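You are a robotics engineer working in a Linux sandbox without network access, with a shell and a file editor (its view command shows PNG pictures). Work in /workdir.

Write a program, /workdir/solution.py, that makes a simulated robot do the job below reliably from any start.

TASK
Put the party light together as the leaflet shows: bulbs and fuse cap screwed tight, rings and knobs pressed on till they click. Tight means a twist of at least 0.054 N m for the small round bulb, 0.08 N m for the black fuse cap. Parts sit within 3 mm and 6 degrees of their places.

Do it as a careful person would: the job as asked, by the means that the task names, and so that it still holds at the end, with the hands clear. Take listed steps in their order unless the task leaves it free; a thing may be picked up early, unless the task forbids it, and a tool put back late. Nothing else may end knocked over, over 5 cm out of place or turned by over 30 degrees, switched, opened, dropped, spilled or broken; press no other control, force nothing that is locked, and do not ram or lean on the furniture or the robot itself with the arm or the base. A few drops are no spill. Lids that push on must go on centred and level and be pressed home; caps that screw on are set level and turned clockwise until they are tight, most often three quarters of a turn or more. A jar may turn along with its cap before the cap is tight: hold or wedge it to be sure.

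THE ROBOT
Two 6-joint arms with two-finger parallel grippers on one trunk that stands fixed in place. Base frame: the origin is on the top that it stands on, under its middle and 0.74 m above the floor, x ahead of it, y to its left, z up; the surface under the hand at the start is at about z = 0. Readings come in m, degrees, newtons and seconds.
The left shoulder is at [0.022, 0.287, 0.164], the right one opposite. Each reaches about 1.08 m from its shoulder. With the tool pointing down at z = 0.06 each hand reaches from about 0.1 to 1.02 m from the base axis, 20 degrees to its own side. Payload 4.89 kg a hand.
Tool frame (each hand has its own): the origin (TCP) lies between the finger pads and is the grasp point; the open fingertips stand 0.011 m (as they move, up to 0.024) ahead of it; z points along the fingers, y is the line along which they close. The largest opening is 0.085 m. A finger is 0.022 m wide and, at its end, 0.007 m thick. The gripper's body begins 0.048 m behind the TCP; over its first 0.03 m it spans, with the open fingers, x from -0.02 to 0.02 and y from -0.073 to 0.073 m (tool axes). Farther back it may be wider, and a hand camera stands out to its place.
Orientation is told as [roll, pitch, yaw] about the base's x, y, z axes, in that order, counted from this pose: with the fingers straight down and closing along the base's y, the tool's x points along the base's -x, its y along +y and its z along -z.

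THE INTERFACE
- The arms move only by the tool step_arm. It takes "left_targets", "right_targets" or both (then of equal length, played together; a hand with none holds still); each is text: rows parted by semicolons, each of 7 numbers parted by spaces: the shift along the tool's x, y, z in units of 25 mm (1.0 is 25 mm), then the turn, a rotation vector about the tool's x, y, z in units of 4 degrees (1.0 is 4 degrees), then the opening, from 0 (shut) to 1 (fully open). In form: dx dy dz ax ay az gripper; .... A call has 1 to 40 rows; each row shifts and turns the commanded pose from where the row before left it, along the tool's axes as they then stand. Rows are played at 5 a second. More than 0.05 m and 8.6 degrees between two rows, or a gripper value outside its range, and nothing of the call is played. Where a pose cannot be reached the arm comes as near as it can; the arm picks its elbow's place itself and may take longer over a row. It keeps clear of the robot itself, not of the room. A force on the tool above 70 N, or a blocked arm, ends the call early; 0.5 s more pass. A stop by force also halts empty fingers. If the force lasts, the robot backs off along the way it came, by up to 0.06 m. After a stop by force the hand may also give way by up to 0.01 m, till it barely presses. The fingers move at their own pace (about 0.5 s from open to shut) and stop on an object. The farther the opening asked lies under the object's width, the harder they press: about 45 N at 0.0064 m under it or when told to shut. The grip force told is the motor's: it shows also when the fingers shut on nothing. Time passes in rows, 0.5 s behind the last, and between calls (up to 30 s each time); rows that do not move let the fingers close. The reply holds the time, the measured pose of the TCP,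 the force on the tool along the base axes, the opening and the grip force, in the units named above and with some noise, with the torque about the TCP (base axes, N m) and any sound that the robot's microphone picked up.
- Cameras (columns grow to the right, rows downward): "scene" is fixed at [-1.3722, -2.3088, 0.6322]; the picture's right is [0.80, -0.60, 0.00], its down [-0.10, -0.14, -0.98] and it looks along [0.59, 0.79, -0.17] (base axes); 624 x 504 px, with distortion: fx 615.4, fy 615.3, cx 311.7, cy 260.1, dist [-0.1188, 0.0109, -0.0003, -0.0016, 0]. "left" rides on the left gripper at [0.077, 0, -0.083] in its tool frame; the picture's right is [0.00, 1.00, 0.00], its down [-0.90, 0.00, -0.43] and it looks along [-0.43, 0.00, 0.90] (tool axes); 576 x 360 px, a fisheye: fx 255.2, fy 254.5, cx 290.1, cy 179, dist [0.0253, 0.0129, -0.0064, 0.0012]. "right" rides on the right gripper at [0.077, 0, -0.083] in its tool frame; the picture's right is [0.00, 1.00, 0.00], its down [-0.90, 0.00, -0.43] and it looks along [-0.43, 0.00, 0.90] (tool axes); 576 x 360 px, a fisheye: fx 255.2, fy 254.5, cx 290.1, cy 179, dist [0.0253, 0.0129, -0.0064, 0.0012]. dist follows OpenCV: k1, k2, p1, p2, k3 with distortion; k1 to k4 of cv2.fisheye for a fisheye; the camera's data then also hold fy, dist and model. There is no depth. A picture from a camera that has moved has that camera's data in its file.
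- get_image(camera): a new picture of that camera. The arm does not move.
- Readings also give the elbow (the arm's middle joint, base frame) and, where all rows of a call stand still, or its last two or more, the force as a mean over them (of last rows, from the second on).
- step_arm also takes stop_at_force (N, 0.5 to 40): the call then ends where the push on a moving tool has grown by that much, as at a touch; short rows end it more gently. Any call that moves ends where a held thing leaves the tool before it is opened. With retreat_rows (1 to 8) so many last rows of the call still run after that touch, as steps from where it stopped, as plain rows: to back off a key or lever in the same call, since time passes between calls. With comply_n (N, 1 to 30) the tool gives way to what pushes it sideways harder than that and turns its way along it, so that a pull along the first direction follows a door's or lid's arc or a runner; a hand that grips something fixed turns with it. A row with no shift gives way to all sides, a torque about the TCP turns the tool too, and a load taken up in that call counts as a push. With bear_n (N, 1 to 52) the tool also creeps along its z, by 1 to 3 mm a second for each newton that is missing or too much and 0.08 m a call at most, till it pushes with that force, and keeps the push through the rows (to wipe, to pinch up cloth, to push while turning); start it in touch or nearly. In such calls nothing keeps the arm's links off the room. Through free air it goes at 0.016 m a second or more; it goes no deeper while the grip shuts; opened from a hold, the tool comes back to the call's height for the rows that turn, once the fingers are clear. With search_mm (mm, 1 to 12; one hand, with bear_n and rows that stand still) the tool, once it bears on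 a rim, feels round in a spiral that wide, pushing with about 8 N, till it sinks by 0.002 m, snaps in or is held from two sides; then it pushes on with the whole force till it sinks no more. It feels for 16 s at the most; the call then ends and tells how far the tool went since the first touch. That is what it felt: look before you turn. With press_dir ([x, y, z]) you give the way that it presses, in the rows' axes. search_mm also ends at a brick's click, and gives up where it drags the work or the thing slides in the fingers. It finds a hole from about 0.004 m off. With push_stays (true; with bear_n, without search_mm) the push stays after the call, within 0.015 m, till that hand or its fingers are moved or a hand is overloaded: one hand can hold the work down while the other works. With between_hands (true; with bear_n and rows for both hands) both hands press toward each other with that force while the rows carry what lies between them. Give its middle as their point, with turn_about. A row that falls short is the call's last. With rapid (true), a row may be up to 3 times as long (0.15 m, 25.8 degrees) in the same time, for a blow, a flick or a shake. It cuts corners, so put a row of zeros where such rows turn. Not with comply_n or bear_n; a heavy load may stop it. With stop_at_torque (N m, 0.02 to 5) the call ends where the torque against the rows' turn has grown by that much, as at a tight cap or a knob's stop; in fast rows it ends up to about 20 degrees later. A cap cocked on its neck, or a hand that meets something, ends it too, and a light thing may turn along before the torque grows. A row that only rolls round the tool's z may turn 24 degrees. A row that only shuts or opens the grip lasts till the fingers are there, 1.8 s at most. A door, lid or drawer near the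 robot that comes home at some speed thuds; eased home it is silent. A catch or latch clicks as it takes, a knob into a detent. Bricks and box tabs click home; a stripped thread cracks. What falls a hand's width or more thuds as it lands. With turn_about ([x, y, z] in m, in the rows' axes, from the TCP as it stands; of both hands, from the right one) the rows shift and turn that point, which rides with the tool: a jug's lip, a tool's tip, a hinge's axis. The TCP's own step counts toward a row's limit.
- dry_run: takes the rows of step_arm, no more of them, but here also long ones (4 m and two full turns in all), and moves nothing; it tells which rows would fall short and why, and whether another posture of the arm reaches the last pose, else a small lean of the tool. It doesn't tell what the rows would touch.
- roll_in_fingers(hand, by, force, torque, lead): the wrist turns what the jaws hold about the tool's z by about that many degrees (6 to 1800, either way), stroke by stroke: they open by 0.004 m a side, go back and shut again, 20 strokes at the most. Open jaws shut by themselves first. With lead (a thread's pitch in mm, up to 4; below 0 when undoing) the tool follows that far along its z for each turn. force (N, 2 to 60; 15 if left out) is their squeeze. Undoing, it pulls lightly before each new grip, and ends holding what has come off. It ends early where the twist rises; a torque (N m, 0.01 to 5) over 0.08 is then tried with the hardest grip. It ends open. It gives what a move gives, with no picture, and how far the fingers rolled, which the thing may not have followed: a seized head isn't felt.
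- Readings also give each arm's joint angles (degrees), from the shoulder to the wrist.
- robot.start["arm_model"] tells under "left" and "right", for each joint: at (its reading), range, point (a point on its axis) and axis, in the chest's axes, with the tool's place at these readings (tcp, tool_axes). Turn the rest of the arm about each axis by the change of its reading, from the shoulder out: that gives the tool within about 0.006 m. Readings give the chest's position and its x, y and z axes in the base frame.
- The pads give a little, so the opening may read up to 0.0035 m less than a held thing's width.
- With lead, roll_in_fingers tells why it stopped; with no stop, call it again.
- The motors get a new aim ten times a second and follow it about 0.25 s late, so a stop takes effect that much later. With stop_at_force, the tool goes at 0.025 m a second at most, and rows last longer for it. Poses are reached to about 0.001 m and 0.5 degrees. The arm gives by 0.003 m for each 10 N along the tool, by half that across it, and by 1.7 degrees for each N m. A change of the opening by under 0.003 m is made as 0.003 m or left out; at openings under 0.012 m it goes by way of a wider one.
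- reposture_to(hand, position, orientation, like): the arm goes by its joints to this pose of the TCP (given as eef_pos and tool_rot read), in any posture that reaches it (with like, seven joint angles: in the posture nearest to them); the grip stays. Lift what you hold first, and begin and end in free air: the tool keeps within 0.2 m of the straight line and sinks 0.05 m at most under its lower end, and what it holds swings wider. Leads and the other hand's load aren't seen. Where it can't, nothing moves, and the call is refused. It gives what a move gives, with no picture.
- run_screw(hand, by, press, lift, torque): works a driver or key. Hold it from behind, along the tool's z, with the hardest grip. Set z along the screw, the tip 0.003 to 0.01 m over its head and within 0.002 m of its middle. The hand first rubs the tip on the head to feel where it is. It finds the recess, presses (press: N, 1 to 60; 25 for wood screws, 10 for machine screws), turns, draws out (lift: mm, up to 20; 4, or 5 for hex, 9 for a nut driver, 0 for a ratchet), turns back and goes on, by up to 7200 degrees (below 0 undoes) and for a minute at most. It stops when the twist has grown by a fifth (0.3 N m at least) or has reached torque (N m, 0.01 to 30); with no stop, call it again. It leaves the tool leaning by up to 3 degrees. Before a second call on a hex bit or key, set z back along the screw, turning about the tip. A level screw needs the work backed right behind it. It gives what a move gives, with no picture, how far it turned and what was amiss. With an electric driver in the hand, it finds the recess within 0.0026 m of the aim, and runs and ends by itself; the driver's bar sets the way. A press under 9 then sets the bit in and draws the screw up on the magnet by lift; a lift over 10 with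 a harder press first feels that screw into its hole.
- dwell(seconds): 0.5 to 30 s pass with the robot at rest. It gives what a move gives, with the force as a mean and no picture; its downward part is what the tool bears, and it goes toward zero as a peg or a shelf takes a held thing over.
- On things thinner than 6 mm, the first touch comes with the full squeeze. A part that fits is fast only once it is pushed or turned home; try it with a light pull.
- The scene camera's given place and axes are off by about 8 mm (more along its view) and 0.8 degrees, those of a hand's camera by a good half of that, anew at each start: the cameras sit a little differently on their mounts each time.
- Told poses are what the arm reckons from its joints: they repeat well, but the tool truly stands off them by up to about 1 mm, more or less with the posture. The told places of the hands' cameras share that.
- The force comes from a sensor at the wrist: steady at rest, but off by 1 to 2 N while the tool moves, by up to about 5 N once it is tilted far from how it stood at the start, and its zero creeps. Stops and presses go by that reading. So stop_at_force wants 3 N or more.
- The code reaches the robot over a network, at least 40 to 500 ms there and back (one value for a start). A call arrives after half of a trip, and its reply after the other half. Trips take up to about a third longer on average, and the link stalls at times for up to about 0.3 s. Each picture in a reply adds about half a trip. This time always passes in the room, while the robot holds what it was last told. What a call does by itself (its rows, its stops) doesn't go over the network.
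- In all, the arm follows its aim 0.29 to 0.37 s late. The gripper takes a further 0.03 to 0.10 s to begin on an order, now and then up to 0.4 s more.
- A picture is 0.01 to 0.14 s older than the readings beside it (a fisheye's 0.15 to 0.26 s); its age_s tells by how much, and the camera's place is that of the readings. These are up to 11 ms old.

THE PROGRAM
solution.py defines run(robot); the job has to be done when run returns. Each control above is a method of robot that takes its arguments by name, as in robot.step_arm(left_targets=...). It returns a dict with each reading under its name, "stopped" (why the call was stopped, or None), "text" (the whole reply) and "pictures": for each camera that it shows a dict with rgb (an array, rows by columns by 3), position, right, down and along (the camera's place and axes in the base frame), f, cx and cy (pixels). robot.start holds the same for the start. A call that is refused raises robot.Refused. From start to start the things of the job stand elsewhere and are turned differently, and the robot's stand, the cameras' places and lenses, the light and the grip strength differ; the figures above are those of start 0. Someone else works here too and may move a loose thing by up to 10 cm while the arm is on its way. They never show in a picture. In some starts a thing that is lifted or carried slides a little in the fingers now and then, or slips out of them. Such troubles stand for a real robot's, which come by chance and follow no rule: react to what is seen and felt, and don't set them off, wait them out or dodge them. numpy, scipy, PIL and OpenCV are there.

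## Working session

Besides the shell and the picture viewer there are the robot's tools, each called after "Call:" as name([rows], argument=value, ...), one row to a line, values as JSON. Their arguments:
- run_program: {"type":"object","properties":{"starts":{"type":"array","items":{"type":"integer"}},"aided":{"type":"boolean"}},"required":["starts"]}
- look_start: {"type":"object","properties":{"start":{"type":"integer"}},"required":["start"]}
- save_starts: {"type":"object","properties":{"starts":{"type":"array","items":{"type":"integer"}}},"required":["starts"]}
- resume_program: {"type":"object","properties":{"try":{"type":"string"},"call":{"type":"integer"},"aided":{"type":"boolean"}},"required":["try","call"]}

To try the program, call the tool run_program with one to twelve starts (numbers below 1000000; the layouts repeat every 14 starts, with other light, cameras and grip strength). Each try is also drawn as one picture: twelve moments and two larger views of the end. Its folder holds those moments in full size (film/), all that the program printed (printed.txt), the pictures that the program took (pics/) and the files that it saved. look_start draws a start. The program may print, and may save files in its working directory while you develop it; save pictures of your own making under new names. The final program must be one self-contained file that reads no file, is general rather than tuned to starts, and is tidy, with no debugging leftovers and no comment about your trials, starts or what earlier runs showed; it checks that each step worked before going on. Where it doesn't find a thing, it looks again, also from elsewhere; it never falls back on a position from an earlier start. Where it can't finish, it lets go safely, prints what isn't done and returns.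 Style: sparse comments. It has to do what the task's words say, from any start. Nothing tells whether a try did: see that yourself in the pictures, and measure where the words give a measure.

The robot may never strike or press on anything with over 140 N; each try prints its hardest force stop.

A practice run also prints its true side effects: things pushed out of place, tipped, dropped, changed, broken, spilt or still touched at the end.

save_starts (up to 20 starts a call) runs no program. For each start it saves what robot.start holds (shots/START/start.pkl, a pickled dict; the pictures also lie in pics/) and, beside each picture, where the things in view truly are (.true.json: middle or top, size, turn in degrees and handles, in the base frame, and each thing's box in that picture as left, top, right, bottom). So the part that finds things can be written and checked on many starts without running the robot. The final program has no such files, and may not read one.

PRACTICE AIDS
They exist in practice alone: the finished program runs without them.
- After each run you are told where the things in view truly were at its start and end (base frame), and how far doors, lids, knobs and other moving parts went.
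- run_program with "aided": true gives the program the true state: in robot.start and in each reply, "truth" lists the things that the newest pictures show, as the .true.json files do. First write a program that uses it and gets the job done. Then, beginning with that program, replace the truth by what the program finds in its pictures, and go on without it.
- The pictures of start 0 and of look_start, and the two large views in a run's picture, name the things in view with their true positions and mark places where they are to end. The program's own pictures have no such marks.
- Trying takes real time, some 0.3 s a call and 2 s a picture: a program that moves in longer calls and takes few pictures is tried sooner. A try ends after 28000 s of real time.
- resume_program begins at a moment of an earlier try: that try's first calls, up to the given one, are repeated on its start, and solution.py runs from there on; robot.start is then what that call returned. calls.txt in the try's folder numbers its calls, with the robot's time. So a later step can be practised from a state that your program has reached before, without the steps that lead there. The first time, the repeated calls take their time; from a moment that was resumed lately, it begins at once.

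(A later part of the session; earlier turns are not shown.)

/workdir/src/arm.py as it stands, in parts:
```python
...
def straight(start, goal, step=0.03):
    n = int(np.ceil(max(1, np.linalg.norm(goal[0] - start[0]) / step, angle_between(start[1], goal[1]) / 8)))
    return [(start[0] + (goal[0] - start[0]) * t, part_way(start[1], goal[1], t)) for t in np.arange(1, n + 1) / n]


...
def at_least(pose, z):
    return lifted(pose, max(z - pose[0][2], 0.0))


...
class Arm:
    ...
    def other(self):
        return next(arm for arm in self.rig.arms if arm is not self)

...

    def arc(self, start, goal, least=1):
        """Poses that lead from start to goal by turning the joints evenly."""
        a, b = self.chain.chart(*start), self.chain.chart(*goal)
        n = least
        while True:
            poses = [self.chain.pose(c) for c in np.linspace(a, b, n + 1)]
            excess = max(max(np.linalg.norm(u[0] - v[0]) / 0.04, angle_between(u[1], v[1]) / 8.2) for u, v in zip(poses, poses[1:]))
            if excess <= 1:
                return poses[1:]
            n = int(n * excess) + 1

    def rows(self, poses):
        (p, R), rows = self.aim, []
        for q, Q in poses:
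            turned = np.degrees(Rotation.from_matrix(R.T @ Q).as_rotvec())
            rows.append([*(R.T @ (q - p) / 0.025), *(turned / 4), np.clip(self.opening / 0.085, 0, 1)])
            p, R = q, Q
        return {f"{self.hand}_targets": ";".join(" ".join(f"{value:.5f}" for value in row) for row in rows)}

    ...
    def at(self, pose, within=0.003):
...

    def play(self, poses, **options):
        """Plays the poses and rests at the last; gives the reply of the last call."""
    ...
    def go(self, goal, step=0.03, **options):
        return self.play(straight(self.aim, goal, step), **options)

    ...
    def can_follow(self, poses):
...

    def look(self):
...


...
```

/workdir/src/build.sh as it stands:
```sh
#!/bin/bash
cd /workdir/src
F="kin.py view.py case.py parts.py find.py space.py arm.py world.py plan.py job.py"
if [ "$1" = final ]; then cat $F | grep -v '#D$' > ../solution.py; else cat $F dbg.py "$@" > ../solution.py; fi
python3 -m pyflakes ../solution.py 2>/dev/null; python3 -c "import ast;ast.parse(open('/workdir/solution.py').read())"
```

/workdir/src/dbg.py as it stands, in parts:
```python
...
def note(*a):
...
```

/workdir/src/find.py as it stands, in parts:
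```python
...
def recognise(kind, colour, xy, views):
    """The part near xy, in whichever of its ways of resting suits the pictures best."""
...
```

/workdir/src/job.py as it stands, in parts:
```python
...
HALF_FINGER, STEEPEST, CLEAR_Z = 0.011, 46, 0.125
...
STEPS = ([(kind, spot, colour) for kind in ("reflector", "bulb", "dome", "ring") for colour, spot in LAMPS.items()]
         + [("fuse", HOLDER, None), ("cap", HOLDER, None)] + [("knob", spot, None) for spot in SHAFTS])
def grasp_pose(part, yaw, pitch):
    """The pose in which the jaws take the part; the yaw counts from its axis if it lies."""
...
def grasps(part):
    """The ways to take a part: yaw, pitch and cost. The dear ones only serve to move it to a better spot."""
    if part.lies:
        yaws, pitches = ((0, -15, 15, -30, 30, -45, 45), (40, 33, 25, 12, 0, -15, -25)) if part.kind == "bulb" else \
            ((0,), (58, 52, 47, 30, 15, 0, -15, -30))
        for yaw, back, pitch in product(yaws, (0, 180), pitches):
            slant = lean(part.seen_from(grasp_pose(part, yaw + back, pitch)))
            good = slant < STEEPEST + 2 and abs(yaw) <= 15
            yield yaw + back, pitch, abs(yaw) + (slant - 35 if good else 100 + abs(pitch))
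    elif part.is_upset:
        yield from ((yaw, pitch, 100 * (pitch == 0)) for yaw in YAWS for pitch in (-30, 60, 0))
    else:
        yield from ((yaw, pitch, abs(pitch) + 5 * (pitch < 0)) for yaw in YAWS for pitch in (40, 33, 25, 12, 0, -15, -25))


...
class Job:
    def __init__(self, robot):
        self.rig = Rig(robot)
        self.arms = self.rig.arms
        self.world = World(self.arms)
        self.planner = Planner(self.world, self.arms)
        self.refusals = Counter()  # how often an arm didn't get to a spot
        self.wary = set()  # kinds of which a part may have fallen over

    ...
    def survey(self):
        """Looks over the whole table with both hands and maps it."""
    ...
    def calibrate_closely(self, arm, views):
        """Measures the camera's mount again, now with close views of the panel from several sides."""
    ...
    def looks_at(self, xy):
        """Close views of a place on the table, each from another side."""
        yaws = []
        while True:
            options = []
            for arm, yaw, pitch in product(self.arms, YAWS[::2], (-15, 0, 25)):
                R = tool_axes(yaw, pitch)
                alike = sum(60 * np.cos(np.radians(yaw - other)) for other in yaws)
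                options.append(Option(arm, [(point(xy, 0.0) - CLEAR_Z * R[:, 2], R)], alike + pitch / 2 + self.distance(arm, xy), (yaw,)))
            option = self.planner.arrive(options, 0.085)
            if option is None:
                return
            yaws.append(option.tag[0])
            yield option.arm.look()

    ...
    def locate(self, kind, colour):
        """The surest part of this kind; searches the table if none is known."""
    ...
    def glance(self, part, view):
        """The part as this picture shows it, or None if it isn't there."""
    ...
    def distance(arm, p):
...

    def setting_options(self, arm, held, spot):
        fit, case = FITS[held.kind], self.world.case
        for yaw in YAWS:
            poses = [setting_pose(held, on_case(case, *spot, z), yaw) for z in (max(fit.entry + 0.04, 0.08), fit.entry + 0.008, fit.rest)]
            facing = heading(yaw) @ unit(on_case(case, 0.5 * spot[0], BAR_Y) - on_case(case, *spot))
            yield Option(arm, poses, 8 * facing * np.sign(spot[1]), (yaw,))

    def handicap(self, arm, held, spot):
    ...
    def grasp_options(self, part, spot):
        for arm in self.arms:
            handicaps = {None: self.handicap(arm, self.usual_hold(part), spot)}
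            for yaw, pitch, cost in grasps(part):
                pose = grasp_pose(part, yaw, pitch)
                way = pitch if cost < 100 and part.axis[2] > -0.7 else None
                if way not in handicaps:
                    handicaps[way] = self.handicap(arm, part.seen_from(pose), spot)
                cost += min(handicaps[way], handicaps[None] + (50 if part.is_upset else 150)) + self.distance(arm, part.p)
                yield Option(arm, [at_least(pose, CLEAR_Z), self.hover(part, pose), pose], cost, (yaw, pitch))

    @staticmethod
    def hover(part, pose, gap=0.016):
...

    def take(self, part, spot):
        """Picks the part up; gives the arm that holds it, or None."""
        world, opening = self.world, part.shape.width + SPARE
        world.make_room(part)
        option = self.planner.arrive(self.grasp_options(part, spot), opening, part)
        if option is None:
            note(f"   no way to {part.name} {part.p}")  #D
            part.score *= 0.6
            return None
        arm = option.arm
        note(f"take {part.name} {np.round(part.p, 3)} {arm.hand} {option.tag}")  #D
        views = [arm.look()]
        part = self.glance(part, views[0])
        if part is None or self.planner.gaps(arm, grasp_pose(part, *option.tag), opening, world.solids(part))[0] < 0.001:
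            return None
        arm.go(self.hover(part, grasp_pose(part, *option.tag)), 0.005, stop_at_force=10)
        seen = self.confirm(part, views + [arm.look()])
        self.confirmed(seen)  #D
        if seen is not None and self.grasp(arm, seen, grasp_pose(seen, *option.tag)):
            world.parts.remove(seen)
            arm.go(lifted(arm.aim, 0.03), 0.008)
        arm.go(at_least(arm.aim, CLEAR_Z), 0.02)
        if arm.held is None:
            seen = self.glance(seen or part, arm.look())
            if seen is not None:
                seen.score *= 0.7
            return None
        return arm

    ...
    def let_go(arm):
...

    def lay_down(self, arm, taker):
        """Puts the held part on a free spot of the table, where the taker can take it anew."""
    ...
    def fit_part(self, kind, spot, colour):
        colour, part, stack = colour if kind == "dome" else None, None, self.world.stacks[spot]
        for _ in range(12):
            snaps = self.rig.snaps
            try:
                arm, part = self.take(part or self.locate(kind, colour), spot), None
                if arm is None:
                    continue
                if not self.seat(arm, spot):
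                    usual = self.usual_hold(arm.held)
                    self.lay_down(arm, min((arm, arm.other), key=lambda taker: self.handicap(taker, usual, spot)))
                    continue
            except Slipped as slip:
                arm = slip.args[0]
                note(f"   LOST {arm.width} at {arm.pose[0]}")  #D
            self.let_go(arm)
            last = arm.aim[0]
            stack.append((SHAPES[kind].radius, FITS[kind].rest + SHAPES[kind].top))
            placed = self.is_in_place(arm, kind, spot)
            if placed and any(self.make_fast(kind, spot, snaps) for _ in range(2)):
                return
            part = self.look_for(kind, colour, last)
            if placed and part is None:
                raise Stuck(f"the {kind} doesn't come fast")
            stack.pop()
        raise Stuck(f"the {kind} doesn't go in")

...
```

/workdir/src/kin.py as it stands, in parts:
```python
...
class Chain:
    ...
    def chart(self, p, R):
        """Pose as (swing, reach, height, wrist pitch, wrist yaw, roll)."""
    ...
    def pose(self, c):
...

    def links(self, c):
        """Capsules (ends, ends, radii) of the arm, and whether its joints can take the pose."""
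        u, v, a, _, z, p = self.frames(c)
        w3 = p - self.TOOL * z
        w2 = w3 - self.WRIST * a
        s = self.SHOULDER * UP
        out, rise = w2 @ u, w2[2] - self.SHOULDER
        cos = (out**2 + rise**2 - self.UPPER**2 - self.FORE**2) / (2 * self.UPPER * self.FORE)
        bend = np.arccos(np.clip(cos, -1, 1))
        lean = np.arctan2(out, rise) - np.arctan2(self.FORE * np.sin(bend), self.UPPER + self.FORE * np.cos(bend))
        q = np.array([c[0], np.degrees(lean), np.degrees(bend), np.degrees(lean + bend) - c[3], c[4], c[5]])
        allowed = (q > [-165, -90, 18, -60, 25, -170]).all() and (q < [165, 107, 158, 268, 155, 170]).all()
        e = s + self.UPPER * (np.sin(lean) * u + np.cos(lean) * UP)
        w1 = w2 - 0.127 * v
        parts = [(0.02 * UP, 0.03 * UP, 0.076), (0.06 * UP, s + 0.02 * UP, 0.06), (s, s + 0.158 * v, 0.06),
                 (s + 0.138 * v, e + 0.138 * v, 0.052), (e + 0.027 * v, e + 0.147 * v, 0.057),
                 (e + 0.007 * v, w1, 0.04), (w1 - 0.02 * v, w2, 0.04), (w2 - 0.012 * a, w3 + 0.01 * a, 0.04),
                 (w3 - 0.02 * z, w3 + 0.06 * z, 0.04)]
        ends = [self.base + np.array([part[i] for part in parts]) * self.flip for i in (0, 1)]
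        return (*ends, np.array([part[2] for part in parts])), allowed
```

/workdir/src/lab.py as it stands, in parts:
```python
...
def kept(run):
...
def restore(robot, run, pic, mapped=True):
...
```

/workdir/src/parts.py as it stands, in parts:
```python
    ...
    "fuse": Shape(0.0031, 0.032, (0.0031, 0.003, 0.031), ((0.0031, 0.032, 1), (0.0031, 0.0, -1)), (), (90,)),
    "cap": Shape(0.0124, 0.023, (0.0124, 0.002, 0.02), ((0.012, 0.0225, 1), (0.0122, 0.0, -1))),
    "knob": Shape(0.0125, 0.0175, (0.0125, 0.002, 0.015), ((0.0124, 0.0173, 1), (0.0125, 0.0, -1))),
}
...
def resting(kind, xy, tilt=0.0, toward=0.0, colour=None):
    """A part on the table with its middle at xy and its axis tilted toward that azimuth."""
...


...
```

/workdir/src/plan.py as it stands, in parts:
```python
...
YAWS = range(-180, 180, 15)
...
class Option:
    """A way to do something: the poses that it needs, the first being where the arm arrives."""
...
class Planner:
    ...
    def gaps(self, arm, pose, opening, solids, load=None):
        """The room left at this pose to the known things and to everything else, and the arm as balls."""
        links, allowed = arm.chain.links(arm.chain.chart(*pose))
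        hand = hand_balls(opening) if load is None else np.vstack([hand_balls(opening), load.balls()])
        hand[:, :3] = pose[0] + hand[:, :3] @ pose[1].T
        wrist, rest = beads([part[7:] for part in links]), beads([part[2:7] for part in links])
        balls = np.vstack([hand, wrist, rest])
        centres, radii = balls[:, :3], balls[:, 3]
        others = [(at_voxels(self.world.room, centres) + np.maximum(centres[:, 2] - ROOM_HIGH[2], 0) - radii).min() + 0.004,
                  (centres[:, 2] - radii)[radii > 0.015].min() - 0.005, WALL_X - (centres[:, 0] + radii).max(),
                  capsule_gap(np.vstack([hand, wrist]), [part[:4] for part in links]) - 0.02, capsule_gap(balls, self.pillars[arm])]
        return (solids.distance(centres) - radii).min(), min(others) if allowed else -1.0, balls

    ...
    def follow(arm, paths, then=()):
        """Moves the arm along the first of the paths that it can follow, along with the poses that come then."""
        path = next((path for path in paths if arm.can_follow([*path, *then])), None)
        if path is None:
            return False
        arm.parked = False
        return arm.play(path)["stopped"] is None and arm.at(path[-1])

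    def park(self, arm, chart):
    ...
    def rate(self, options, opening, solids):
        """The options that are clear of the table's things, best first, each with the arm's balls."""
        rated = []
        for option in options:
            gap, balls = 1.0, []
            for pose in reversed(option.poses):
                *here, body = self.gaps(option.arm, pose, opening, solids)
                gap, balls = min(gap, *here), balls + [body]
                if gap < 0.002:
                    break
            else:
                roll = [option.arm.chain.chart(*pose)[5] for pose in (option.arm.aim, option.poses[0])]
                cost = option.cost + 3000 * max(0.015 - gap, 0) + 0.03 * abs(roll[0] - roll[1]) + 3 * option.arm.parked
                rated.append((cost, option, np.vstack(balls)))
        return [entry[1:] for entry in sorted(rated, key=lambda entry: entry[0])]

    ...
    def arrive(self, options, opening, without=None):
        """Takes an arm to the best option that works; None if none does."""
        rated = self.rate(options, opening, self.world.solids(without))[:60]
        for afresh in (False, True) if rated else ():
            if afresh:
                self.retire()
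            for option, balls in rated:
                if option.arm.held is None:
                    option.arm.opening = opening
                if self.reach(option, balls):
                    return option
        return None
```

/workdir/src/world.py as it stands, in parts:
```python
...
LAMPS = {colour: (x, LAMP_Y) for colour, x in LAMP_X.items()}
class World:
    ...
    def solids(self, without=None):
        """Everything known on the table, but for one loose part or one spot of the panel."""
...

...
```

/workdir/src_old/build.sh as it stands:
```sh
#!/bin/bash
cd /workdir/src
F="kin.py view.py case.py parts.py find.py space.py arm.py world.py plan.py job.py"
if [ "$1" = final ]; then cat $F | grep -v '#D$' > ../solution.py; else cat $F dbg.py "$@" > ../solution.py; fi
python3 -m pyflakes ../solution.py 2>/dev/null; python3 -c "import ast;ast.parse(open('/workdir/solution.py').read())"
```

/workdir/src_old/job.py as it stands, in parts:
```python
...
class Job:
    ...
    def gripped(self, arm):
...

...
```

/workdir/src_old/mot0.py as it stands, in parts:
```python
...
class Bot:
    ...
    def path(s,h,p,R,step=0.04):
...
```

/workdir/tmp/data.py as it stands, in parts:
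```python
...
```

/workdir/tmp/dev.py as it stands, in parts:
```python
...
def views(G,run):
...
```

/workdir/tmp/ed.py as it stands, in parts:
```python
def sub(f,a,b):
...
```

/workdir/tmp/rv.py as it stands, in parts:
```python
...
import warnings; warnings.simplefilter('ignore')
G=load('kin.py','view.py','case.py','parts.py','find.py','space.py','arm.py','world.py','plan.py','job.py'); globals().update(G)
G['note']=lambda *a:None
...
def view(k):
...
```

View /workdir/tmp/m1.png

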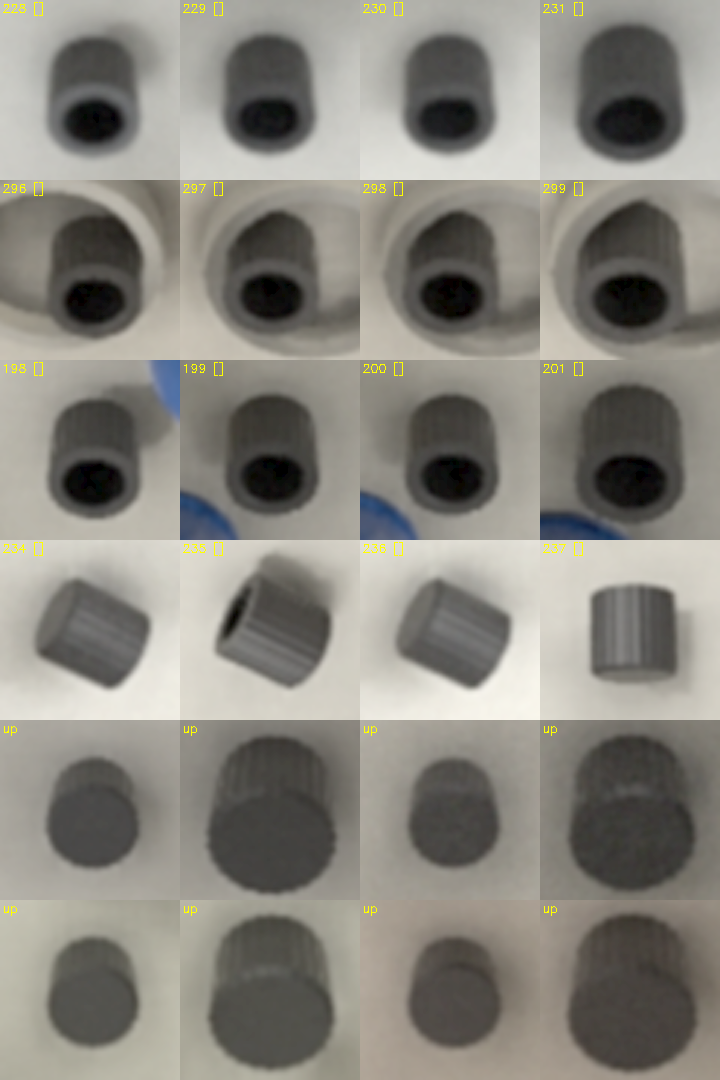

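```bash
cd /workdir/src; cat ../tmp/ed.py; PYTHONPATH=../tmp python3 - <<'E'
from ed import *
sub('parts.py','((0.012, 0.0225, 1), (0.0122, 0.0, -1))),','((0.012, 0.0225, 1), (0.0122, 0.0, -1), (0.0083, 0.0, -1))),')
sub('parts.py','((0.0124, 0.0173, 1), (0.0125, 0.0, -1))),','((0.0124, 0.0173, 1), (0.0125, 0.0, -1), (0.0032, 0.0, -1))),')
E
cd ../tmp; cat > a6.py <<'E'
from data import *
def test(label,kind,xy,views):
    log=[]
    G['note']=lambda s:log.append(s)
    part=recognise(kind,None,np.array(xy),views)
    d={}
    for l in log:
        m=re.search(r'tilt (\d+) to (\S+) .*\] (\S+) (\S+)$',l)
        k=m[1] if m[1]!='90' else '90/%d'%(int(m[2])%360//180)
        if float(m[4])>d.get(k,(0,-99))[1]: d[k]=(float(m[3]),float(m[4]))
    print(label,kind,np.round(part.axis,1),' '.join(f'{k}:{v[0]:.2f}/{v[1]:.0f}' for k,v in sorted(d.items())),flush=True)
for r,ids,kind,p,l in [('027_start127',(228,229,230),'cap',(0.41,-0.349),'down'),('027_start128',(296,297,298),'cap',(0.483,-0.557),'down'),('027_start132',(198,199,200),'cap',(0.319,0.531),'down'),('027_start132',(234,235,236),'cap',(0.167,-0.09),'lies'),
   ('032_start164',(214,215,216),'knob',(0.174,-0.442),'up'),('032_start164',(227,228,229),'knob',(0.149,0.17),'down'),('032_start164',(219,220,221),'knob',(0.353,-0.35),'lies'),('027_start127',(300,301,302),'knob',(0.424,-0.091),'?'),('027_start127',(306,307,308),'knob',(0.391,-0.27),'?'),('027_start135',(183,184,185),'knob',(0.533,-0.173),'?')]:
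    K=kept(r); test(l,kind,p,[view(K[i]) for i in ids])
for r in ('032_start161','032_start162','032_start163','032_start165','032_start166'):
    K=kept(r)
    for kind in ('cap','knob'):
        i=[i for i,k in enumerate(K) if k['step'] and k['step'][0]==kind and k['stage']=='take'][-1]
        p=min((q for q in K[i]['parts'] if q[0]==kind),key=lambda q:np.linalg.norm(q[1]-K[i]['tcp']))[1]
        test('up',kind,p[:2],[view(K[i-1]),view(K[i])])
E
python3 a6.py
```

```text
def sub(f,a,b):
    s=open('/workdir/src/'+f).read(); assert s.count(a)==1,(f,a,s.count(a))
    open('/workdir/src/'+f,'w').write(s.replace(a,b))
def between(f,a,b,new):
    s=open('/workdir/src/'+f).read(); assert s.count(a)==1,(f,a,s.count(a)); i=s.index(a); j=s.index(b,i)
    open('/workdir/src/'+f,'w').write(s[:i]+new+s[j:])
down cap [ 0.  0. -1.] 0:0.76/94 180:0.87/124 90/0:0.64/58 90/1:0.67/58
down cap [ 0.  0. -1.] 0:0.71/86 180:0.79/134 90/0:0.62/70 90/1:0.61/67
down cap [ 0.  0. -1.] 0:0.75/103 180:0.80/156 90/0:0.63/74 90/1:0.63/77
lies cap [ 0.5 -0.9  0. ] 0:0.44/19 180:0.51/9 90/0:0.78/113 90/1:0.80/113
up knob [0. 0. 1.] 0:0.79/115 180:0.68/101 90/0:0.55/51 90/1:0.57/43
down knob [ 0.  0. -1.] 0:0.80/94 180:0.88/111 90/0:0.47/-3 90/1:0.44/-9
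lies knob [-0.5  0.8  0. ] 0:0.30/5 180:0.27/-9 90/0:0.66/84 90/1:0.63/72
? knob [ 0.  0. -1.] 0:0.75/83 180:0.84/93 90/0:0.53/10 90/1:0.52/2
? knob [ 0.  0. -1.] 0:0.70/67 180:0.77/83 90/0:0.28/-3 90/1:0.29/8
? knob [0. 0. 1.] 0:0.75/96 180:0.66/73 90/0:0.55/18 90/1:0.41/14
up cap [0. 0. 1.] 0:0.89/97 180:0.76/80 90/0:0.60/47 90/1:0.59/48
up knob [0. 0. 1.] 0:0.79/61 180:0.71/56 90/0:0.50/12 90/1:0.58/24
up cap [0. 0. 1.] 0:0.88/79 180:0.76/59 90/0:0.64/54 90/1:0.60/38
up knob [0. 0. 1.] 0:0.72/49 180:0.64/38 90/0:0.53/9 90/1:0.54/9
up cap [0. 0. 1.] 0:0.90/90 180:0.78/75 90/0:0.62/46 90/1:0.62/42
up knob [0. 0. 1.] 0:0.74/61 180:0.64/49 90/0:0.49/12 90/1:0.55/24
up cap [0. 0. 1.] 0:0.85/84 180:0.75/67 90/0:0.62/43 90/1:0.60/45
up knob [0. 0. 1.] 0:0.88/59 180:0.73/51 90/0:0.60/29
up cap [0. 0. 1.] 0:0.88/76 180:0.76/56 90/0:0.64/53 90/1:0.59/43
up knob [0. 0. 1.] 0:0.36/44 180:0.31/36 90/0:0.27/3 90/1:0.24/3
```

```bash
cd /workdir/src; grep -n "links(" *.py; PYTHONPATH=../tmp python3 - <<'E'
from ed import *
sub('kin.py','''"""Capsules (ends, ends, radii) of the arm, and whether its joints can take the pose."""''','''"""Capsules (ends, ends, radii) of the arm, and the degrees that its joints have to spare."""''')
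sub('kin.py','''        allowed = (q > [-165, -90, 18, -60, 25, -170]).all() and (q < [165, 107, 158, 268, 155, 170]).all()
''','''        spare = min((q - [-165, -90, 18, -60, 25, -170]).min(), ([165, 107, 158, 268, 155, 170] - q).min())
''')
sub('kin.py','''for part in parts])), allowed''','''for part in parts])), spare''')
sub('arm.py','''    def arc(self, start, goal, least=1):''','''    def spare(self, pose):
        return self.chain.links(self.chain.chart(*pose))[1]

    def arc(self, start, goal, least=1):''')
sub('plan.py','links, allowed = arm','links, spare = arm')
sub('plan.py','min(others) if allowed else -1.0','min(others) if spare > 0 else -1.0')
sub('plan.py','''                cost = option.cost + 3000 * max(0.015 - gap, 0) + 0.03 * abs(roll[0] - roll[1]) + 3 * option.arm.parked
''','''                cramped = 3000 * max(0.015 - gap, 0) + 3 * max(6 - option.arm.spare(option.poses[-1]), 0)
                cost = option.cost + cramped + 0.03 * abs(roll[0] - roll[1]) + 3 * option.arm.parked
''')
sub('plan.py','''        rated = self.rate(options, opening, self.world.solids(without))[:60]
''','''        rated = self.rate(options, opening, self.world.solids(without))
        rated = [entry for i, entry in enumerate(rated) if sum(other.arm is entry[0].arm for other, _ in rated[:i]) < 40]
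''')
sub('job.py','''        yield from ((yaw, pitch, abs(pitch) + 5 * (pitch < 0)) for yaw in YAWS for pitch in (40, 33, 25, 12, 0, -15, -25))
''','''        for yaw, pitch in product(YAWS, (64, 56, 48, 40, 33, 25, 12, 0, -15, -25, -35)):
            yield yaw, pitch, abs(pitch) + 5 * (pitch < 0) + 60 * (not -30 < pitch < STEEPEST)
''')
sub('job.py','''                alike = sum(60 * np.cos(np.radians(yaw - other)) for other in yaws)
''','''                alike = sum(25 * (1 + np.cos(np.radians(yaw - other))) ** 2 for other in yaws)
''')
sub('job.py','''            yield Option(arm, poses, 8 * facing * np.sign(spot[1]), (yaw,))
''','''            if arm.spare(poses[-1]) > 4:
                yield Option(arm, poses, 8 * facing * np.sign(spot[1]), (yaw,))
''')
sub('job.py','''        self.refusals = Counter()  # how often an arm didn't get to a spot
''','''        self.refusals = Counter()  # how often, in this step, an arm didn't get to a spot or didn't grasp at a pitch
''')
sub('job.py''','''                cost += min(handicaps[way], handicaps[None] + (50 if part.is_upset else 150)) + self.distance(arm, part.p)
''','''                cost += min(handicaps[way], handicaps[None] + (50 if part.is_upset else 150))
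                cost += self.distance(arm, part.p) + 50 * self.refusals[arm, pitch]
''')
sub('job.py','''        if arm.held is None:
            seen = self.glance(seen or part, arm.look())
            if seen is not None:
                seen.score *= 0.7
''','''        if arm.held is None:
            seen = self.glance(seen or part, arm.look())
            if seen is not None:
                seen.score *= 0.7
                self.refusals[arm, option.tag[1]] += 1
''')
sub('job.py','''        for _ in range(12):
            snaps''','''        self.refusals.clear()
        for _ in range(16):
            snaps''')
E
grep -n "def take" -A32 job.py | sed -n 8,18p
```

```text
arm.py:79:        return joined(self.chain.links(self.chain.chart(p, R))[0], hand)
arm.py:148:        own = self.chain.links(self.chain.chart(*self.pose))[0]
kin.py:106:    def links(self, c):
plan.py:30:        links, allowed = arm.chain.links(arm.chain.chart(*pose))
284-            part.score *= 0.6
285-            return None
286-        arm = option.arm
287-        note(f"take {part.name} {np.round(part.p, 3)} {arm.hand} {option.tag}")  #D
288-        views = [arm.look()]
289-        part = self.glance(part, views[0])
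290-        if part is None or self.planner.gaps(arm, grasp_pose(part, *option.tag), opening, world.solids(part))[0] < 0.001:
291-            return None
292-        arm.go(self.hover(part, grasp_pose(part, *option.tag)), 0.005, stop_at_force=10)
293-        seen = self.confirm(part, views + [arm.look()])
294-        self.confirmed(seen)  #D
```

```bash
cd /workdir/src; PYTHONPATH=../tmp python3 - <<'E'
from ed import *
sub('job.py','60 * (not -30 < pitch < STEEPEST)','130 * (not -30 < pitch < STEEPEST)')
sub('job.py','50 * self.refusals[arm, pitch]','120 * self.refusals[arm, pitch]')
E
cat x1.py; cat lab.py; grep -h "^take ring\|^take refl\|grip 0.0[35]\|SWUNG" ../runs/03[012]*/notes.txt | awk '/^take/{t=$2" "$NF} /SWUNG/{print t, $2}' | sort | uniq -c; grep -h "^take ring" ../runs/03[012]*/notes.txt | awk '{print $NF}' | sort | uniq -c; ./build.sh; grep -n "" ../runs/032_start164/calls.txt | sed -n 614,617p
```

```text
_grasps = grasps
_n = [0]
def grasps(part):
    want = (40, 33, 40, 25, -25)[(len(STEP_LOG)) % 5]
    for yaw, pitch, cost in _grasps(part):
        yield yaw, pitch, (cost if part.lies or part.is_upset else 1.5 * abs(pitch - want))
STEP_LOG = []
_fp2 = Job.fit_part
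def _fit_part2(self, *a):
    r = _fp2(self, *a); STEP_LOG.append(a); return r
Job.fit_part = _fit_part2
STEPS[:] = [s for s in STEPS if s[0] != 'bulb' and s[2] in (None, 'red', 'blue', 'green')]

import glob, types
def kept(run):
    out = []
    with open(glob.glob(f'/workdir/runs/{run}*/views.pkl')[0], 'rb') as f:
        while True:
            try: out.append(pickle.load(f))
            except EOFError: return out
def old_view(k):
    p = dict(k['picture']); p['rgb'] = cv2.imdecode(p['rgb'], 1)
    return View(p, k['tcp'], k['mount'], k['width'], k['capsules'])
def restore(robot, run, pic, mapped=True):
    K = kept(run); k = K[pic]
    model = pickle.load(open(f'/workdir/shots/{int(run.split("start")[1]) % 14}/start.pkl', 'rb'))['arm_model']
    class Proxy:
        start = {**robot.start, 'arm_model': model}
        def __getattr__(self, n): return getattr(robot, n)
    job = Job(Proxy())
    mounts = {q['hand']: q['mount'] for q in K[:pic + 1] + K[22:40]}
    job.world.case = K[22]['case']
    if mapped:
        V = [old_view({**q, 'mount': mounts[q['hand']]}) for q in K[:22]]
        job.world.map_table(V)
    job.world.case = k['case']
    job.world.parts = [Part(*p) for p in k['parts']]
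    n = STEPS.index(tuple(k['step'])) if k['step'] else 0
    for kind, spot, _ in STEPS[:n]: job.world.stacks[spot].append((SHAPES[kind].radius, FITS[kind].rest + SHAPES[kind].top))
    for arm in job.arms:
        arm.mount = mounts[arm.hand]; arm.opening = arm.width; arm.parked = arm.hand != k['hand']
    arm = next(a for a in job.arms if a.hand == k['hand'])
    if k['held']:
        arm.held = Part(*k['held']); arm.opening = arm.held.shape.width - SQUEEZE
    STEP[:] = k['step']
    return job, arm, n
      1 reflector -15) 0
      1 ring 0) 15
      2 ring 0) 20
      1 ring 40) 55
      2 -15)
     83 0)
      4 12)
     10 25)
      4 33)
      8 40)
      2 58)
      1 60)
614:614 1611.3 s step_arm
615:615 1612.5 s step_arm
616:616 1614.6 s step_arm
617:617 1616.7 s step_arm
```

```bash
cd /workdir/src; cat > x2.py <<'E'

STEPS[:] = [s for s in STEPS if s[0] == 'knob']
E
./build.sh x2.py
```

```text
(no output)
```

Call:
run_program(starts=[164,150], aided=true)

```text
start 164: the program ran to its end; ended at 419 s after 222 calls; force stops 0; side effects: none; picture: runs/033_start164/film.png
truly, at the start (base frame, m): party light case middle [0.316, 0.11, 0.039], turned -91.0 degrees; lamp reflector middle [0.072, 0.207, 0.007], turned -97.0 degrees; red lamp dome middle [0.23, 0.464, 0.026], turned 47.0 degrees; lamp reflector middle [0.219, 0.363, 0.007], turned -112.0 degrees; yellow lamp dome middle [0.038, 0.293, 0.026], turned 95.0 degrees; lamp reflector middle [0.337, 0.363, 0.007], turned 70.0 degrees; green lamp dome middle [0.411, 0.504, 0.026], turned 60.0 degrees; lamp reflector middle [0.239, 0.537, 0.007], turned 86.0 degrees; blue lamp dome middle [0.461, 0.118, 0.026], turned -40.0 degrees; small round bulb middle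 [0.289, -0.27, 0.01], turned 80.0 degrees; chrome dome ring middle [0.146, 0.12, 0.007], turned -91.0 degrees; small round bulb middle [0.315, -0.362, 0.01], turned 43.0 degrees; chrome dome ring middle [0.52, -0.177, 0.007], turned 11.0 degrees; small round bulb middle [0.073, -0.273, 0.01], turned -124.0 degrees; chrome dome ring middle [0.308, -0.146, 0.007], turned 100.0 degrees; small round bulb middle [0.115, -0.038, 0.01], turned 110.0 degrees
truly, at the end (base frame, m): party light case middle [0.316, 0.11, 0.039], turned -91.0 degrees; lamp reflector middle [0.072, 0.207, 0.007], turned -97.0 degrees; red lamp dome middle [0.23, 0.464, 0.026], turned 47.0 degrees; yellow lamp dome middle [0.038, 0.293, 0.026], turned 95.0 degrees; cartridge fuse middle [0.225, -0.34, 0.021], turned -90.0 degrees; small round bulb middle [0.289, -0.27, 0.01], turned 80.0 degrees; chrome dome ring middle [0.146, 0.12, 0.007], turned -91.0 degrees; small round bulb middle [0.315, -0.362, 0.01], turned 43.0 degrees; small round bulb middle [0.073, -0.273, 0.01], turned -124.0 degrees; chrome dome ring middle [0.308, -0.146, 0.007], turned 100.0 degrees; small round bulb middle [0.115, -0.038, 0.01], turned 110.0 degrees; cream control knob middle [0.273, 0.242, 0.069], turned 148.0 degrees; cream control knob middle [0.271, 0.17, 0.069], turned -124.0 degrees; black fuse cap middle [0.309, -0.422, 0.012], turned 15.0 degrees
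left 0 sim 419.1 real 400

start 150: the program ran to its end; ended at 491 s after 237 calls; force stops 0; side effects: none; picture: runs/033_start150/film.png
truly, at the start (base frame, m): party light case middle [0.316, 0.11, 0.039], turned -91.0 degrees; lamp reflector middle [0.072, 0.207, 0.007], turned -97.0 degrees; red lamp dome middle [0.23, 0.464, 0.026], turned 47.0 degrees; lamp reflector middle [0.219, 0.363, 0.007], turned -112.0 degrees; lamp reflector middle [0.337, 0.363, 0.007], turned 70.0 degrees; green lamp dome middle [0.411, 0.504, 0.026], turned 60.0 degrees; lamp reflector middle [0.239, 0.537, 0.007], turned 86.0 degrees; blue lamp dome middle [0.461, 0.118, 0.026], turned -40.0 degrees; cartridge fuse middle [0.225, -0.34, 0.021], turned -90.0 degrees; small round bulb middle [0.289, -0.27, 0.01], turned 80.0 degrees; chrome dome ring middle [0.146, 0.12, 0.007], turned -91.0 degrees; small round bulb middle [0.315, -0.362, 0.01], turned 43.0 degrees; chrome dome ring middle [0.52, -0.177, 0.007], turned 11.0 degrees; chrome dome ring middle [0.308, -0.146, 0.007], turned 100.0 degrees; small round bulb middle [0.115, -0.038, 0.01], turned 110.0 degrees; chrome dome ring middle [0.428, -0.142, 0.007], turned 132.0 degrees
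truly, at the end (base frame, m): party light case middle [0.316, 0.11, 0.039], turned -91.0 degrees; lamp reflector middle [0.072, 0.207, 0.007], turned -97.0 degrees; lamp reflector middle [0.219, 0.363, 0.007], turned -112.0 degrees; yellow lamp dome middle [0.038, 0.293, 0.026], turned 95.0 degrees; lamp reflector middle [0.337, 0.363, 0.007], turned 70.0 degrees; blue lamp dome middle [0.461, 0.118, 0.026], turned -40.0 degrees; cartridge fuse middle [0.225, -0.34, 0.021], turned -90.0 degrees; small round bulb middle [0.289, -0.27, 0.01], turned 80.0 degrees; chrome dome ring middle [0.146, 0.12, 0.007], turned -91.0 degrees; small round bulb middle [0.315, -0.362, 0.01], turned 43.0 degrees; chrome dome ring middle [0.52, -0.177, 0.007], turned 11.0 degrees; small round bulb middle [0.073, -0.273, 0.01], turned -124.0 degrees; chrome dome ring middle [0.308, -0.146, 0.007], turned 100.0 degrees; small round bulb middle [0.115, -0.038, 0.01], turned 110.0 degrees; chrome dome ring middle [0.428, -0.142, 0.007], turned 132.0 degrees; cream control knob middle [0.273, 0.242, 0.069], turned 126.0 degrees
left 0 sim 490.6 real 452
```

```bash
cd /workdir; python3 tmp/summ.py 033 . 900 all; grep -c "   dry" runs/033*/notes.txt; grep "   dry right" runs/033_start164/notes.txt | cut -c1-60,100-230 | uniq | head
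```

```text
# 033_start150
== knob None t=153.1 call 57 take knob [0.383 -0.373 0.] right (105, 0) glance [] take knob [0.343 -0.421 0.] right (-15, 0) seat (-45,) down 8.5 felt 0.2 seen [-0.5 0.1] 0.78 touch z 45.3 press 30 True z 43.8
== knob None t=239.9 call 93 take knob [0.174 -0.442 0.] left (-180, -25) take knob [0.174 -0.442 0.] right (-15, 56) lay down at [0.445 -0.458 0.028] axis [-0. 0. 1.] tool [-0.72 0.41 -0.56] recognised knob [0.43 -0.451 0.009] [0. 0. 1.] 0.59 take knob [0.43 -0.451 0.] right (75, 0) seat (-30,) down 8.4 felt -0.1 seen [-1. 0.] 0.82 touch z 45.1 press 30 True z 43.7
# 033_start164
== knob None t=136.2 call 57 take knob [0.174 -0.442 0.] left (-180, -25) take knob [0.382 -0.373 0.] right (-15, 0) seat (-45,) down 8.6 felt 0.1 seen [-0.9 -0.5] 0.74 touch z 45.4 press 30 True z 43.7
== knob None t=262.5 call 101 take knob [0.174 -0.442 0.] right (-15, 56) lay down at [0.444 -0.458 0.027] axis [-0. 0. 1.] tool [-0.72 0.42 -0.56] recognised knob [0.429 -0.45 0.009] [0. 0. 1.] 0.59 take knob [0.429 -0.45 0.] right (75, 0) seat (-30,) down 8.3 felt 0.2 seen [-1. -0.2] 0.77 touch z 45.4 press 30 True z 43.8
runs/033_start150/notes.txt:41
runs/033_start164/notes.txt:34
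   dry right [-32.93   0.12   0.03  35.16 110.45 -26.39] [-1  0.01] right hand would fall short: row 34, 35 (row 34: the arm would meet the robot's body; short by 0.029 m and 0.0 degrees; ano
   dry right [-32.93   0.12   0.03  35.16 110.45 -26.39] [-1  0.01] right hand would fall short: row 35, 36 (row 35: the arm would meet the robot's body; short by 0.028 m and 0.0 degrees; ano
   dry right [-32.93   0.12   0.03  35.16 110.45 -26.39] [-1  0.01] right hand would fall short: row 39, 40 (row 39: the arm would meet the robot's body; short by 0.028 m and 0.0 degrees; ano
   dry right [-32.93   0.12   0.03  35.16 110.45 -26.39] [-1  0.01] right hand would fall short: row 35, 36 (row 35: the arm would meet the robot's body; short by 0.028 m and 0.0 degrees; ano
   dry right [-39.12   0.11   0.03  45.39 107.68 -16.68] [-1  0.01] right hand would fall short: row 33, 34 (row 33: the arm would meet the robot's body; short by 0.024 m and 0.0 degrees; ano
   dry right [-39.12   0.11   0.03  45.39 107.68 -16.68] [-1  0.01] right hand would fall short: row 34, 35 (row 34: the arm would meet the robot's body; short by 0.024 m and 0.0 degrees; ano
   dry right [-39.12   0.11   0.03  45.39 107.68 -16.68] [-1  0.01] right hand would fall short: row 39, 40 (row 39: the arm would meet the robot's body; short by 0.025 m and 0.0 degrees; ano
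   dry right [-39.12   0.11   0.03  45.39 107.68 -16.68] [-1  0.01] right hand would fall short: row 34, 35 (row 34: the arm would meet the robot's body; short by 0.024 m and 0.0 degrees; ano
```

```bash
cd /workdir; grep -v "   dry" runs/033_start164/notes.txt | grep -A12 -m1 "left (-180, -25)" | cut -c1-260
```

```text
take knob [ 0.174 -0.442  0.   ] left (-180, -25)
   pic 32 take
   glance [(array([0.2, 0.9]), np.float64(0.84))]
   [63 step] left hand out of reach, approached as far as the arm can: row 8 (row 8: the arm would meet the robot's body; short by 0.005 m and 0.0 degrees)
   pic 33 take
   confirm [ 0.1 -0.1] 0.0 0.82 0.73
   [65 step] left hand out of reach, approached as far as the arm can: row 1 (row 1: the arm would meet the robot's body; short by 0.019 m and 0.0 degrees)
   pic 34 take
   glance [(array([-0.3, -0.2]), np.float64(0.77))]
take knob [ 0.382 -0.373  0.   ] right (-15, 0)
   pic 35 take
   glance [(array([-0.3,  0.9]), np.float64(0.91))]
   pic 36 take
```

```bash
cd /workdir; grep -h "   dry" runs/03*/notes.txt | grep -o "short by [0-9.]* m and [0-9.]* deg" | awk '{ if ($6<1.0) print $3}' | sort -n | uniq -c | head -12 | tr '\n' ';'; echo; grep -h "out of reach" runs/03[123]*/notes.txt | grep -v "   dry" | grep -o "(row.*degrees" | sort | uniq -c | sort -rn | head -20; grep -A3 "dry_run" runs/033_start164/log.txt | head
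```

```text
      8 0.003;      9 0.004;      7 0.005;      7 0.006;     10 0.007;      8 0.008;      8 0.009;      6 0.01;     11 0.011;     18 0.012;      1 0.013;      9 0.014;
      4 (row 8: the arm would meet the robot's body; short by 0.005 m and 0.0 degrees
      3 (row 1: the arm would meet the robot's body; short by 0.02 m and 0.0 degrees
      3 (row 1: the arm would meet the robot's body; short by 0.017 m and 0.0 degrees
      2 (row 3: the arm would meet the robot's body; short by 0.0 m and 0.0 degrees
      2 (row 1: the arm would meet the robot's body; short by 0.019 m and 0.0 degrees
      2 (row 1: the arm would meet the robot's body; short by 0.016 m and 0.0 degrees
      2 (row 10: the arm would meet the robot's body; short by 0.005 m and 0.0 degrees
      1 (row 8: the arm would meet the robot's body; short by 0.004 m and 0.0 degrees
      1 (row 3: the arm would meet the robot's body; short by 0.008 m and 0.0 degrees
      1 (row 3: the arm would meet the robot's body; short by 0.007 m and 0.0 degrees
      1 (row 3: the arm would meet the robot's body; short by 0.004 m and 0.0 degrees
      1 (row 2: the arm would meet the robot's body; short by 0.005 m and 0.0 degrees
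      1 (row 26: the arm would meet the robot's body; short by 0.022 m and 6.0 degrees
      1 (row 1: the arm would meet the robot's body; short by 0.022 m and 0.0 degrees
```

```bash
cd /workdir; grep -A1 "^## 6[0-3] " runs/033_start164/log.txt | cut -c1-100 | grep -v '^--'; awk '$2>150 && $2<185' runs/033_start164/calls.txt | tail -22 | tr '\n' ';'
```

```text
## 60 step_arm {'left_targets': '2;-1.24269 -0.18262 0.17949 0.00000 -0.00000 2.00043 0.49412'}
time: 165.0
## 61 step_arm {'left_targets': '9412;0.00000 0.00000 0.00000 0.00000 0.00000 0.00000 0.49412'}
time: 169.4
## 62 get_image {'camera': 'left'}
taken
## 63 step_arm {'left_targets': '9412;0.00000 0.00000 0.00000 0.00000 0.00000 0.00000 0.49412', 'sto
time: 173.2
72 153.1 s step_arm;73 153.4 s dry_run;74 153.8 s dry_run;75 154.2 s dry_run;76 154.6 s dry_run;77 155.0 s dry_run;78 155.3 s dry_run;79 155.7 s dry_run;80 165.0 s step_arm;81 169.4 s step_arm;82 169.7 s get_image;83 173.2 s step_arm;84 173.4 s get_image;85 174.7 s step_arm;86 180.0 s step_arm;87 181.6 s step_arm;88 181.9 s get_image;89 184.1 s dry_run;
```

```bash
cd /workdir/src; cat > x3.py <<'E'

def run(robot):
    job, arm, n = restore(robot, '033_start164', 32, mapped=False)
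    part = resting('knob', (0.174, -0.442))
    pose = grasp_pose(part, -180, -25)
    def dry(label, poses):
        print(label, robot.dry_run(**arm.rows(poses))['text'][:260].replace('\n', ' | '))
    print(arm.aim[0], pose[0], job.hover(part, pose)[0], np.round(arm.chain.chart(*pose), 2))
    dry('one', [pose]); dry('hover', [job.hover(part, pose)]); dry('both', [job.hover(part, pose), pose])
    dry('fine', straight(arm.aim, pose, 0.005)); dry('3cm', straight(arm.aim, pose, 0.03))
E
./build.sh lab.py x3.py
```

```text
(no output)
```

Call:
resume_program(try="runs/033_start164", call=82)

```text
start 164: the program ran to its end; ended at 171 s after 5 calls; force stops 0; side effects: none; picture: runs/034_start164/film.png
truly, at the start (base frame, m): party light case middle [0.316, 0.11, 0.039], turned -91.0 degrees; lamp reflector middle [0.072, 0.207, 0.007], turned -97.0 degrees; red lamp dome middle [0.23, 0.464, 0.026], turned 47.0 degrees; lamp reflector middle [0.219, 0.363, 0.007], turned -112.0 degrees; yellow lamp dome middle [0.038, 0.293, 0.026], turned 95.0 degrees; lamp reflector middle [0.337, 0.363, 0.007], turned 70.0 degrees; green lamp dome middle [0.411, 0.504, 0.026], turned 60.0 degrees; lamp reflector middle [0.239, 0.537, 0.007], turned 86.0 degrees; blue lamp dome middle [0.461, 0.118, 0.026], turned -40.0 degrees; small round bulb middle [0.289, -0.27, 0.01], turned 80.0 degrees; chrome dome ring middle [0.146, 0.12, 0.007], turned -91.0 degrees; small round bulb middle [0.315, -0.362, 0.01], turned 43.0 degrees; chrome dome ring middle [0.52, -0.177, 0.007], turned 11.0 degrees; small round bulb middle [0.073, -0.273, 0.01], turned -124.0 degrees; chrome dome ring middle [0.308, -0.146, 0.007], turned 100.0 degrees; small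 round bulb middle [0.115, -0.038, 0.01], turned 110.0 degrees
truly, at the end (base frame, m): party light case middle [0.316, 0.11, 0.039], turned -91.0 degrees; red lamp dome middle [0.23, 0.464, 0.026], turned 47.0 degrees; lamp reflector middle [0.219, 0.363, 0.007], turned -112.0 degrees; lamp reflector middle [0.337, 0.363, 0.007], turned 70.0 degrees; green lamp dome middle [0.411, 0.504, 0.026], turned 60.0 degrees; lamp reflector middle [0.239, 0.537, 0.007], turned 86.0 degrees; blue lamp dome middle [0.461, 0.118, 0.026], turned -40.0 degrees; cartridge fuse middle [0.225, -0.34, 0.021], turned -90.0 degrees; small round bulb middle [0.289, -0.27, 0.01], turned 80.0 degrees; chrome dome ring middle [0.146, 0.12, 0.007], turned -91.0 degrees; small round bulb middle [0.315, -0.362, 0.01], turned 43.0 degrees; chrome dome ring middle [0.52, -0.177, 0.007], turned 11.0 degrees; small round bulb middle [0.073, -0.273, 0.01], turned -124.0 degrees; chrome dome ring middle [0.308, -0.146, 0.007], turned 100.0 degrees; small round bulb middle [0.115, -0.038, 0.01], turned 110.0 degrees; chrome dome ring middle [0.428, -0.142, 0.007], turned 132.0 degrees
[ 0.1812 -0.442   0.1239] [ 0.17874577 -0.442       0.03148764] [ 0.17874577 -0.442       0.05998764] [  66.96    0.84    0.03   10.34   67.11 -115.14]
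one left hand would fall short: row 1 (row 1: the arm would meet the robot's body; short by 0.059 m and 0.0 degrees; another posture of the arm reaches the last pose)
hover left hand would fall short: row 1 (row 1: the arm would meet the robot's body; short by 0.031 m and 0.0 degrees; no clear posture reaches the last pose from here)
both left hand would fall short: row 1, 2 (row 1: the arm would meet the robot's body; short by 0.031 m and 0.0 degrees; another posture of the arm reaches the last pose)
fine left hand would fall short: row 8, 9, 10, 11, 12, 13, 14, 15, 16, 17, 18, 19 (row 8: the arm would meet the robot's body; short by 0.005 m and 0.0 degrees; another posture of the arm reaches the last pose)
3cm left hand would fall short: row 2, 3, 4 (row 2: the arm would meet the robot's body; short by 0.013 m and 0.0 degrees; another posture of the arm reaches the last pose)
```

```bash
cd /workdir/src; PYTHONPATH=../tmp python3 - <<'E'
from ed import *
sub('plan.py','''        return arm.play(path)["stopped"] is None and arm.at(path[-1])
''','''        arrived = arm.play(path)["stopped"] is None and arm.at(path[-1])
        return arrived and (len(then) < 2 or arm.can_follow(then))
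''')
E
cat > x4.py <<'E'

_grasps = grasps
WANT = [40]
def grasps(part):
    for yaw, pitch, cost in _grasps(part):
        yield yaw, pitch, (cost if part.lies or part.is_upset else 1.5 * abs(pitch - WANT[0]))
def run(robot):
    global SQUEEZE
    job = Job(robot); views = job.survey()
    for arm in job.arms: job.calibrate_closely(arm, views[arm])
    for kind in ('ring', 'reflector'):
      for i in range(8):
        SQUEEZE = (0.005, 0.009)[i % 2]; WANT[0] = (40, 40, 40, 40, 48, 48, 33, 33)[i]
        STEP[:] = kind, LAMPS['green'], 'green'
        note(f'== {kind} sq {SQUEEZE} want {WANT[0]}')
        try:
            arm = job.take(job.locate(kind, None), LAMPS['green'])
            if arm is None: continue
            arm.go(at_least(arm.aim, 0.16), 0.03); arm.look(); job.gripped(arm, 'hand')
            job.lay_down(arm, arm); job.wary.clear()
        except Slipped as s:
            note('LOST'); job.let_go(s.args[0])
E
./build.sh x4.py
```

```text
(no output)
```

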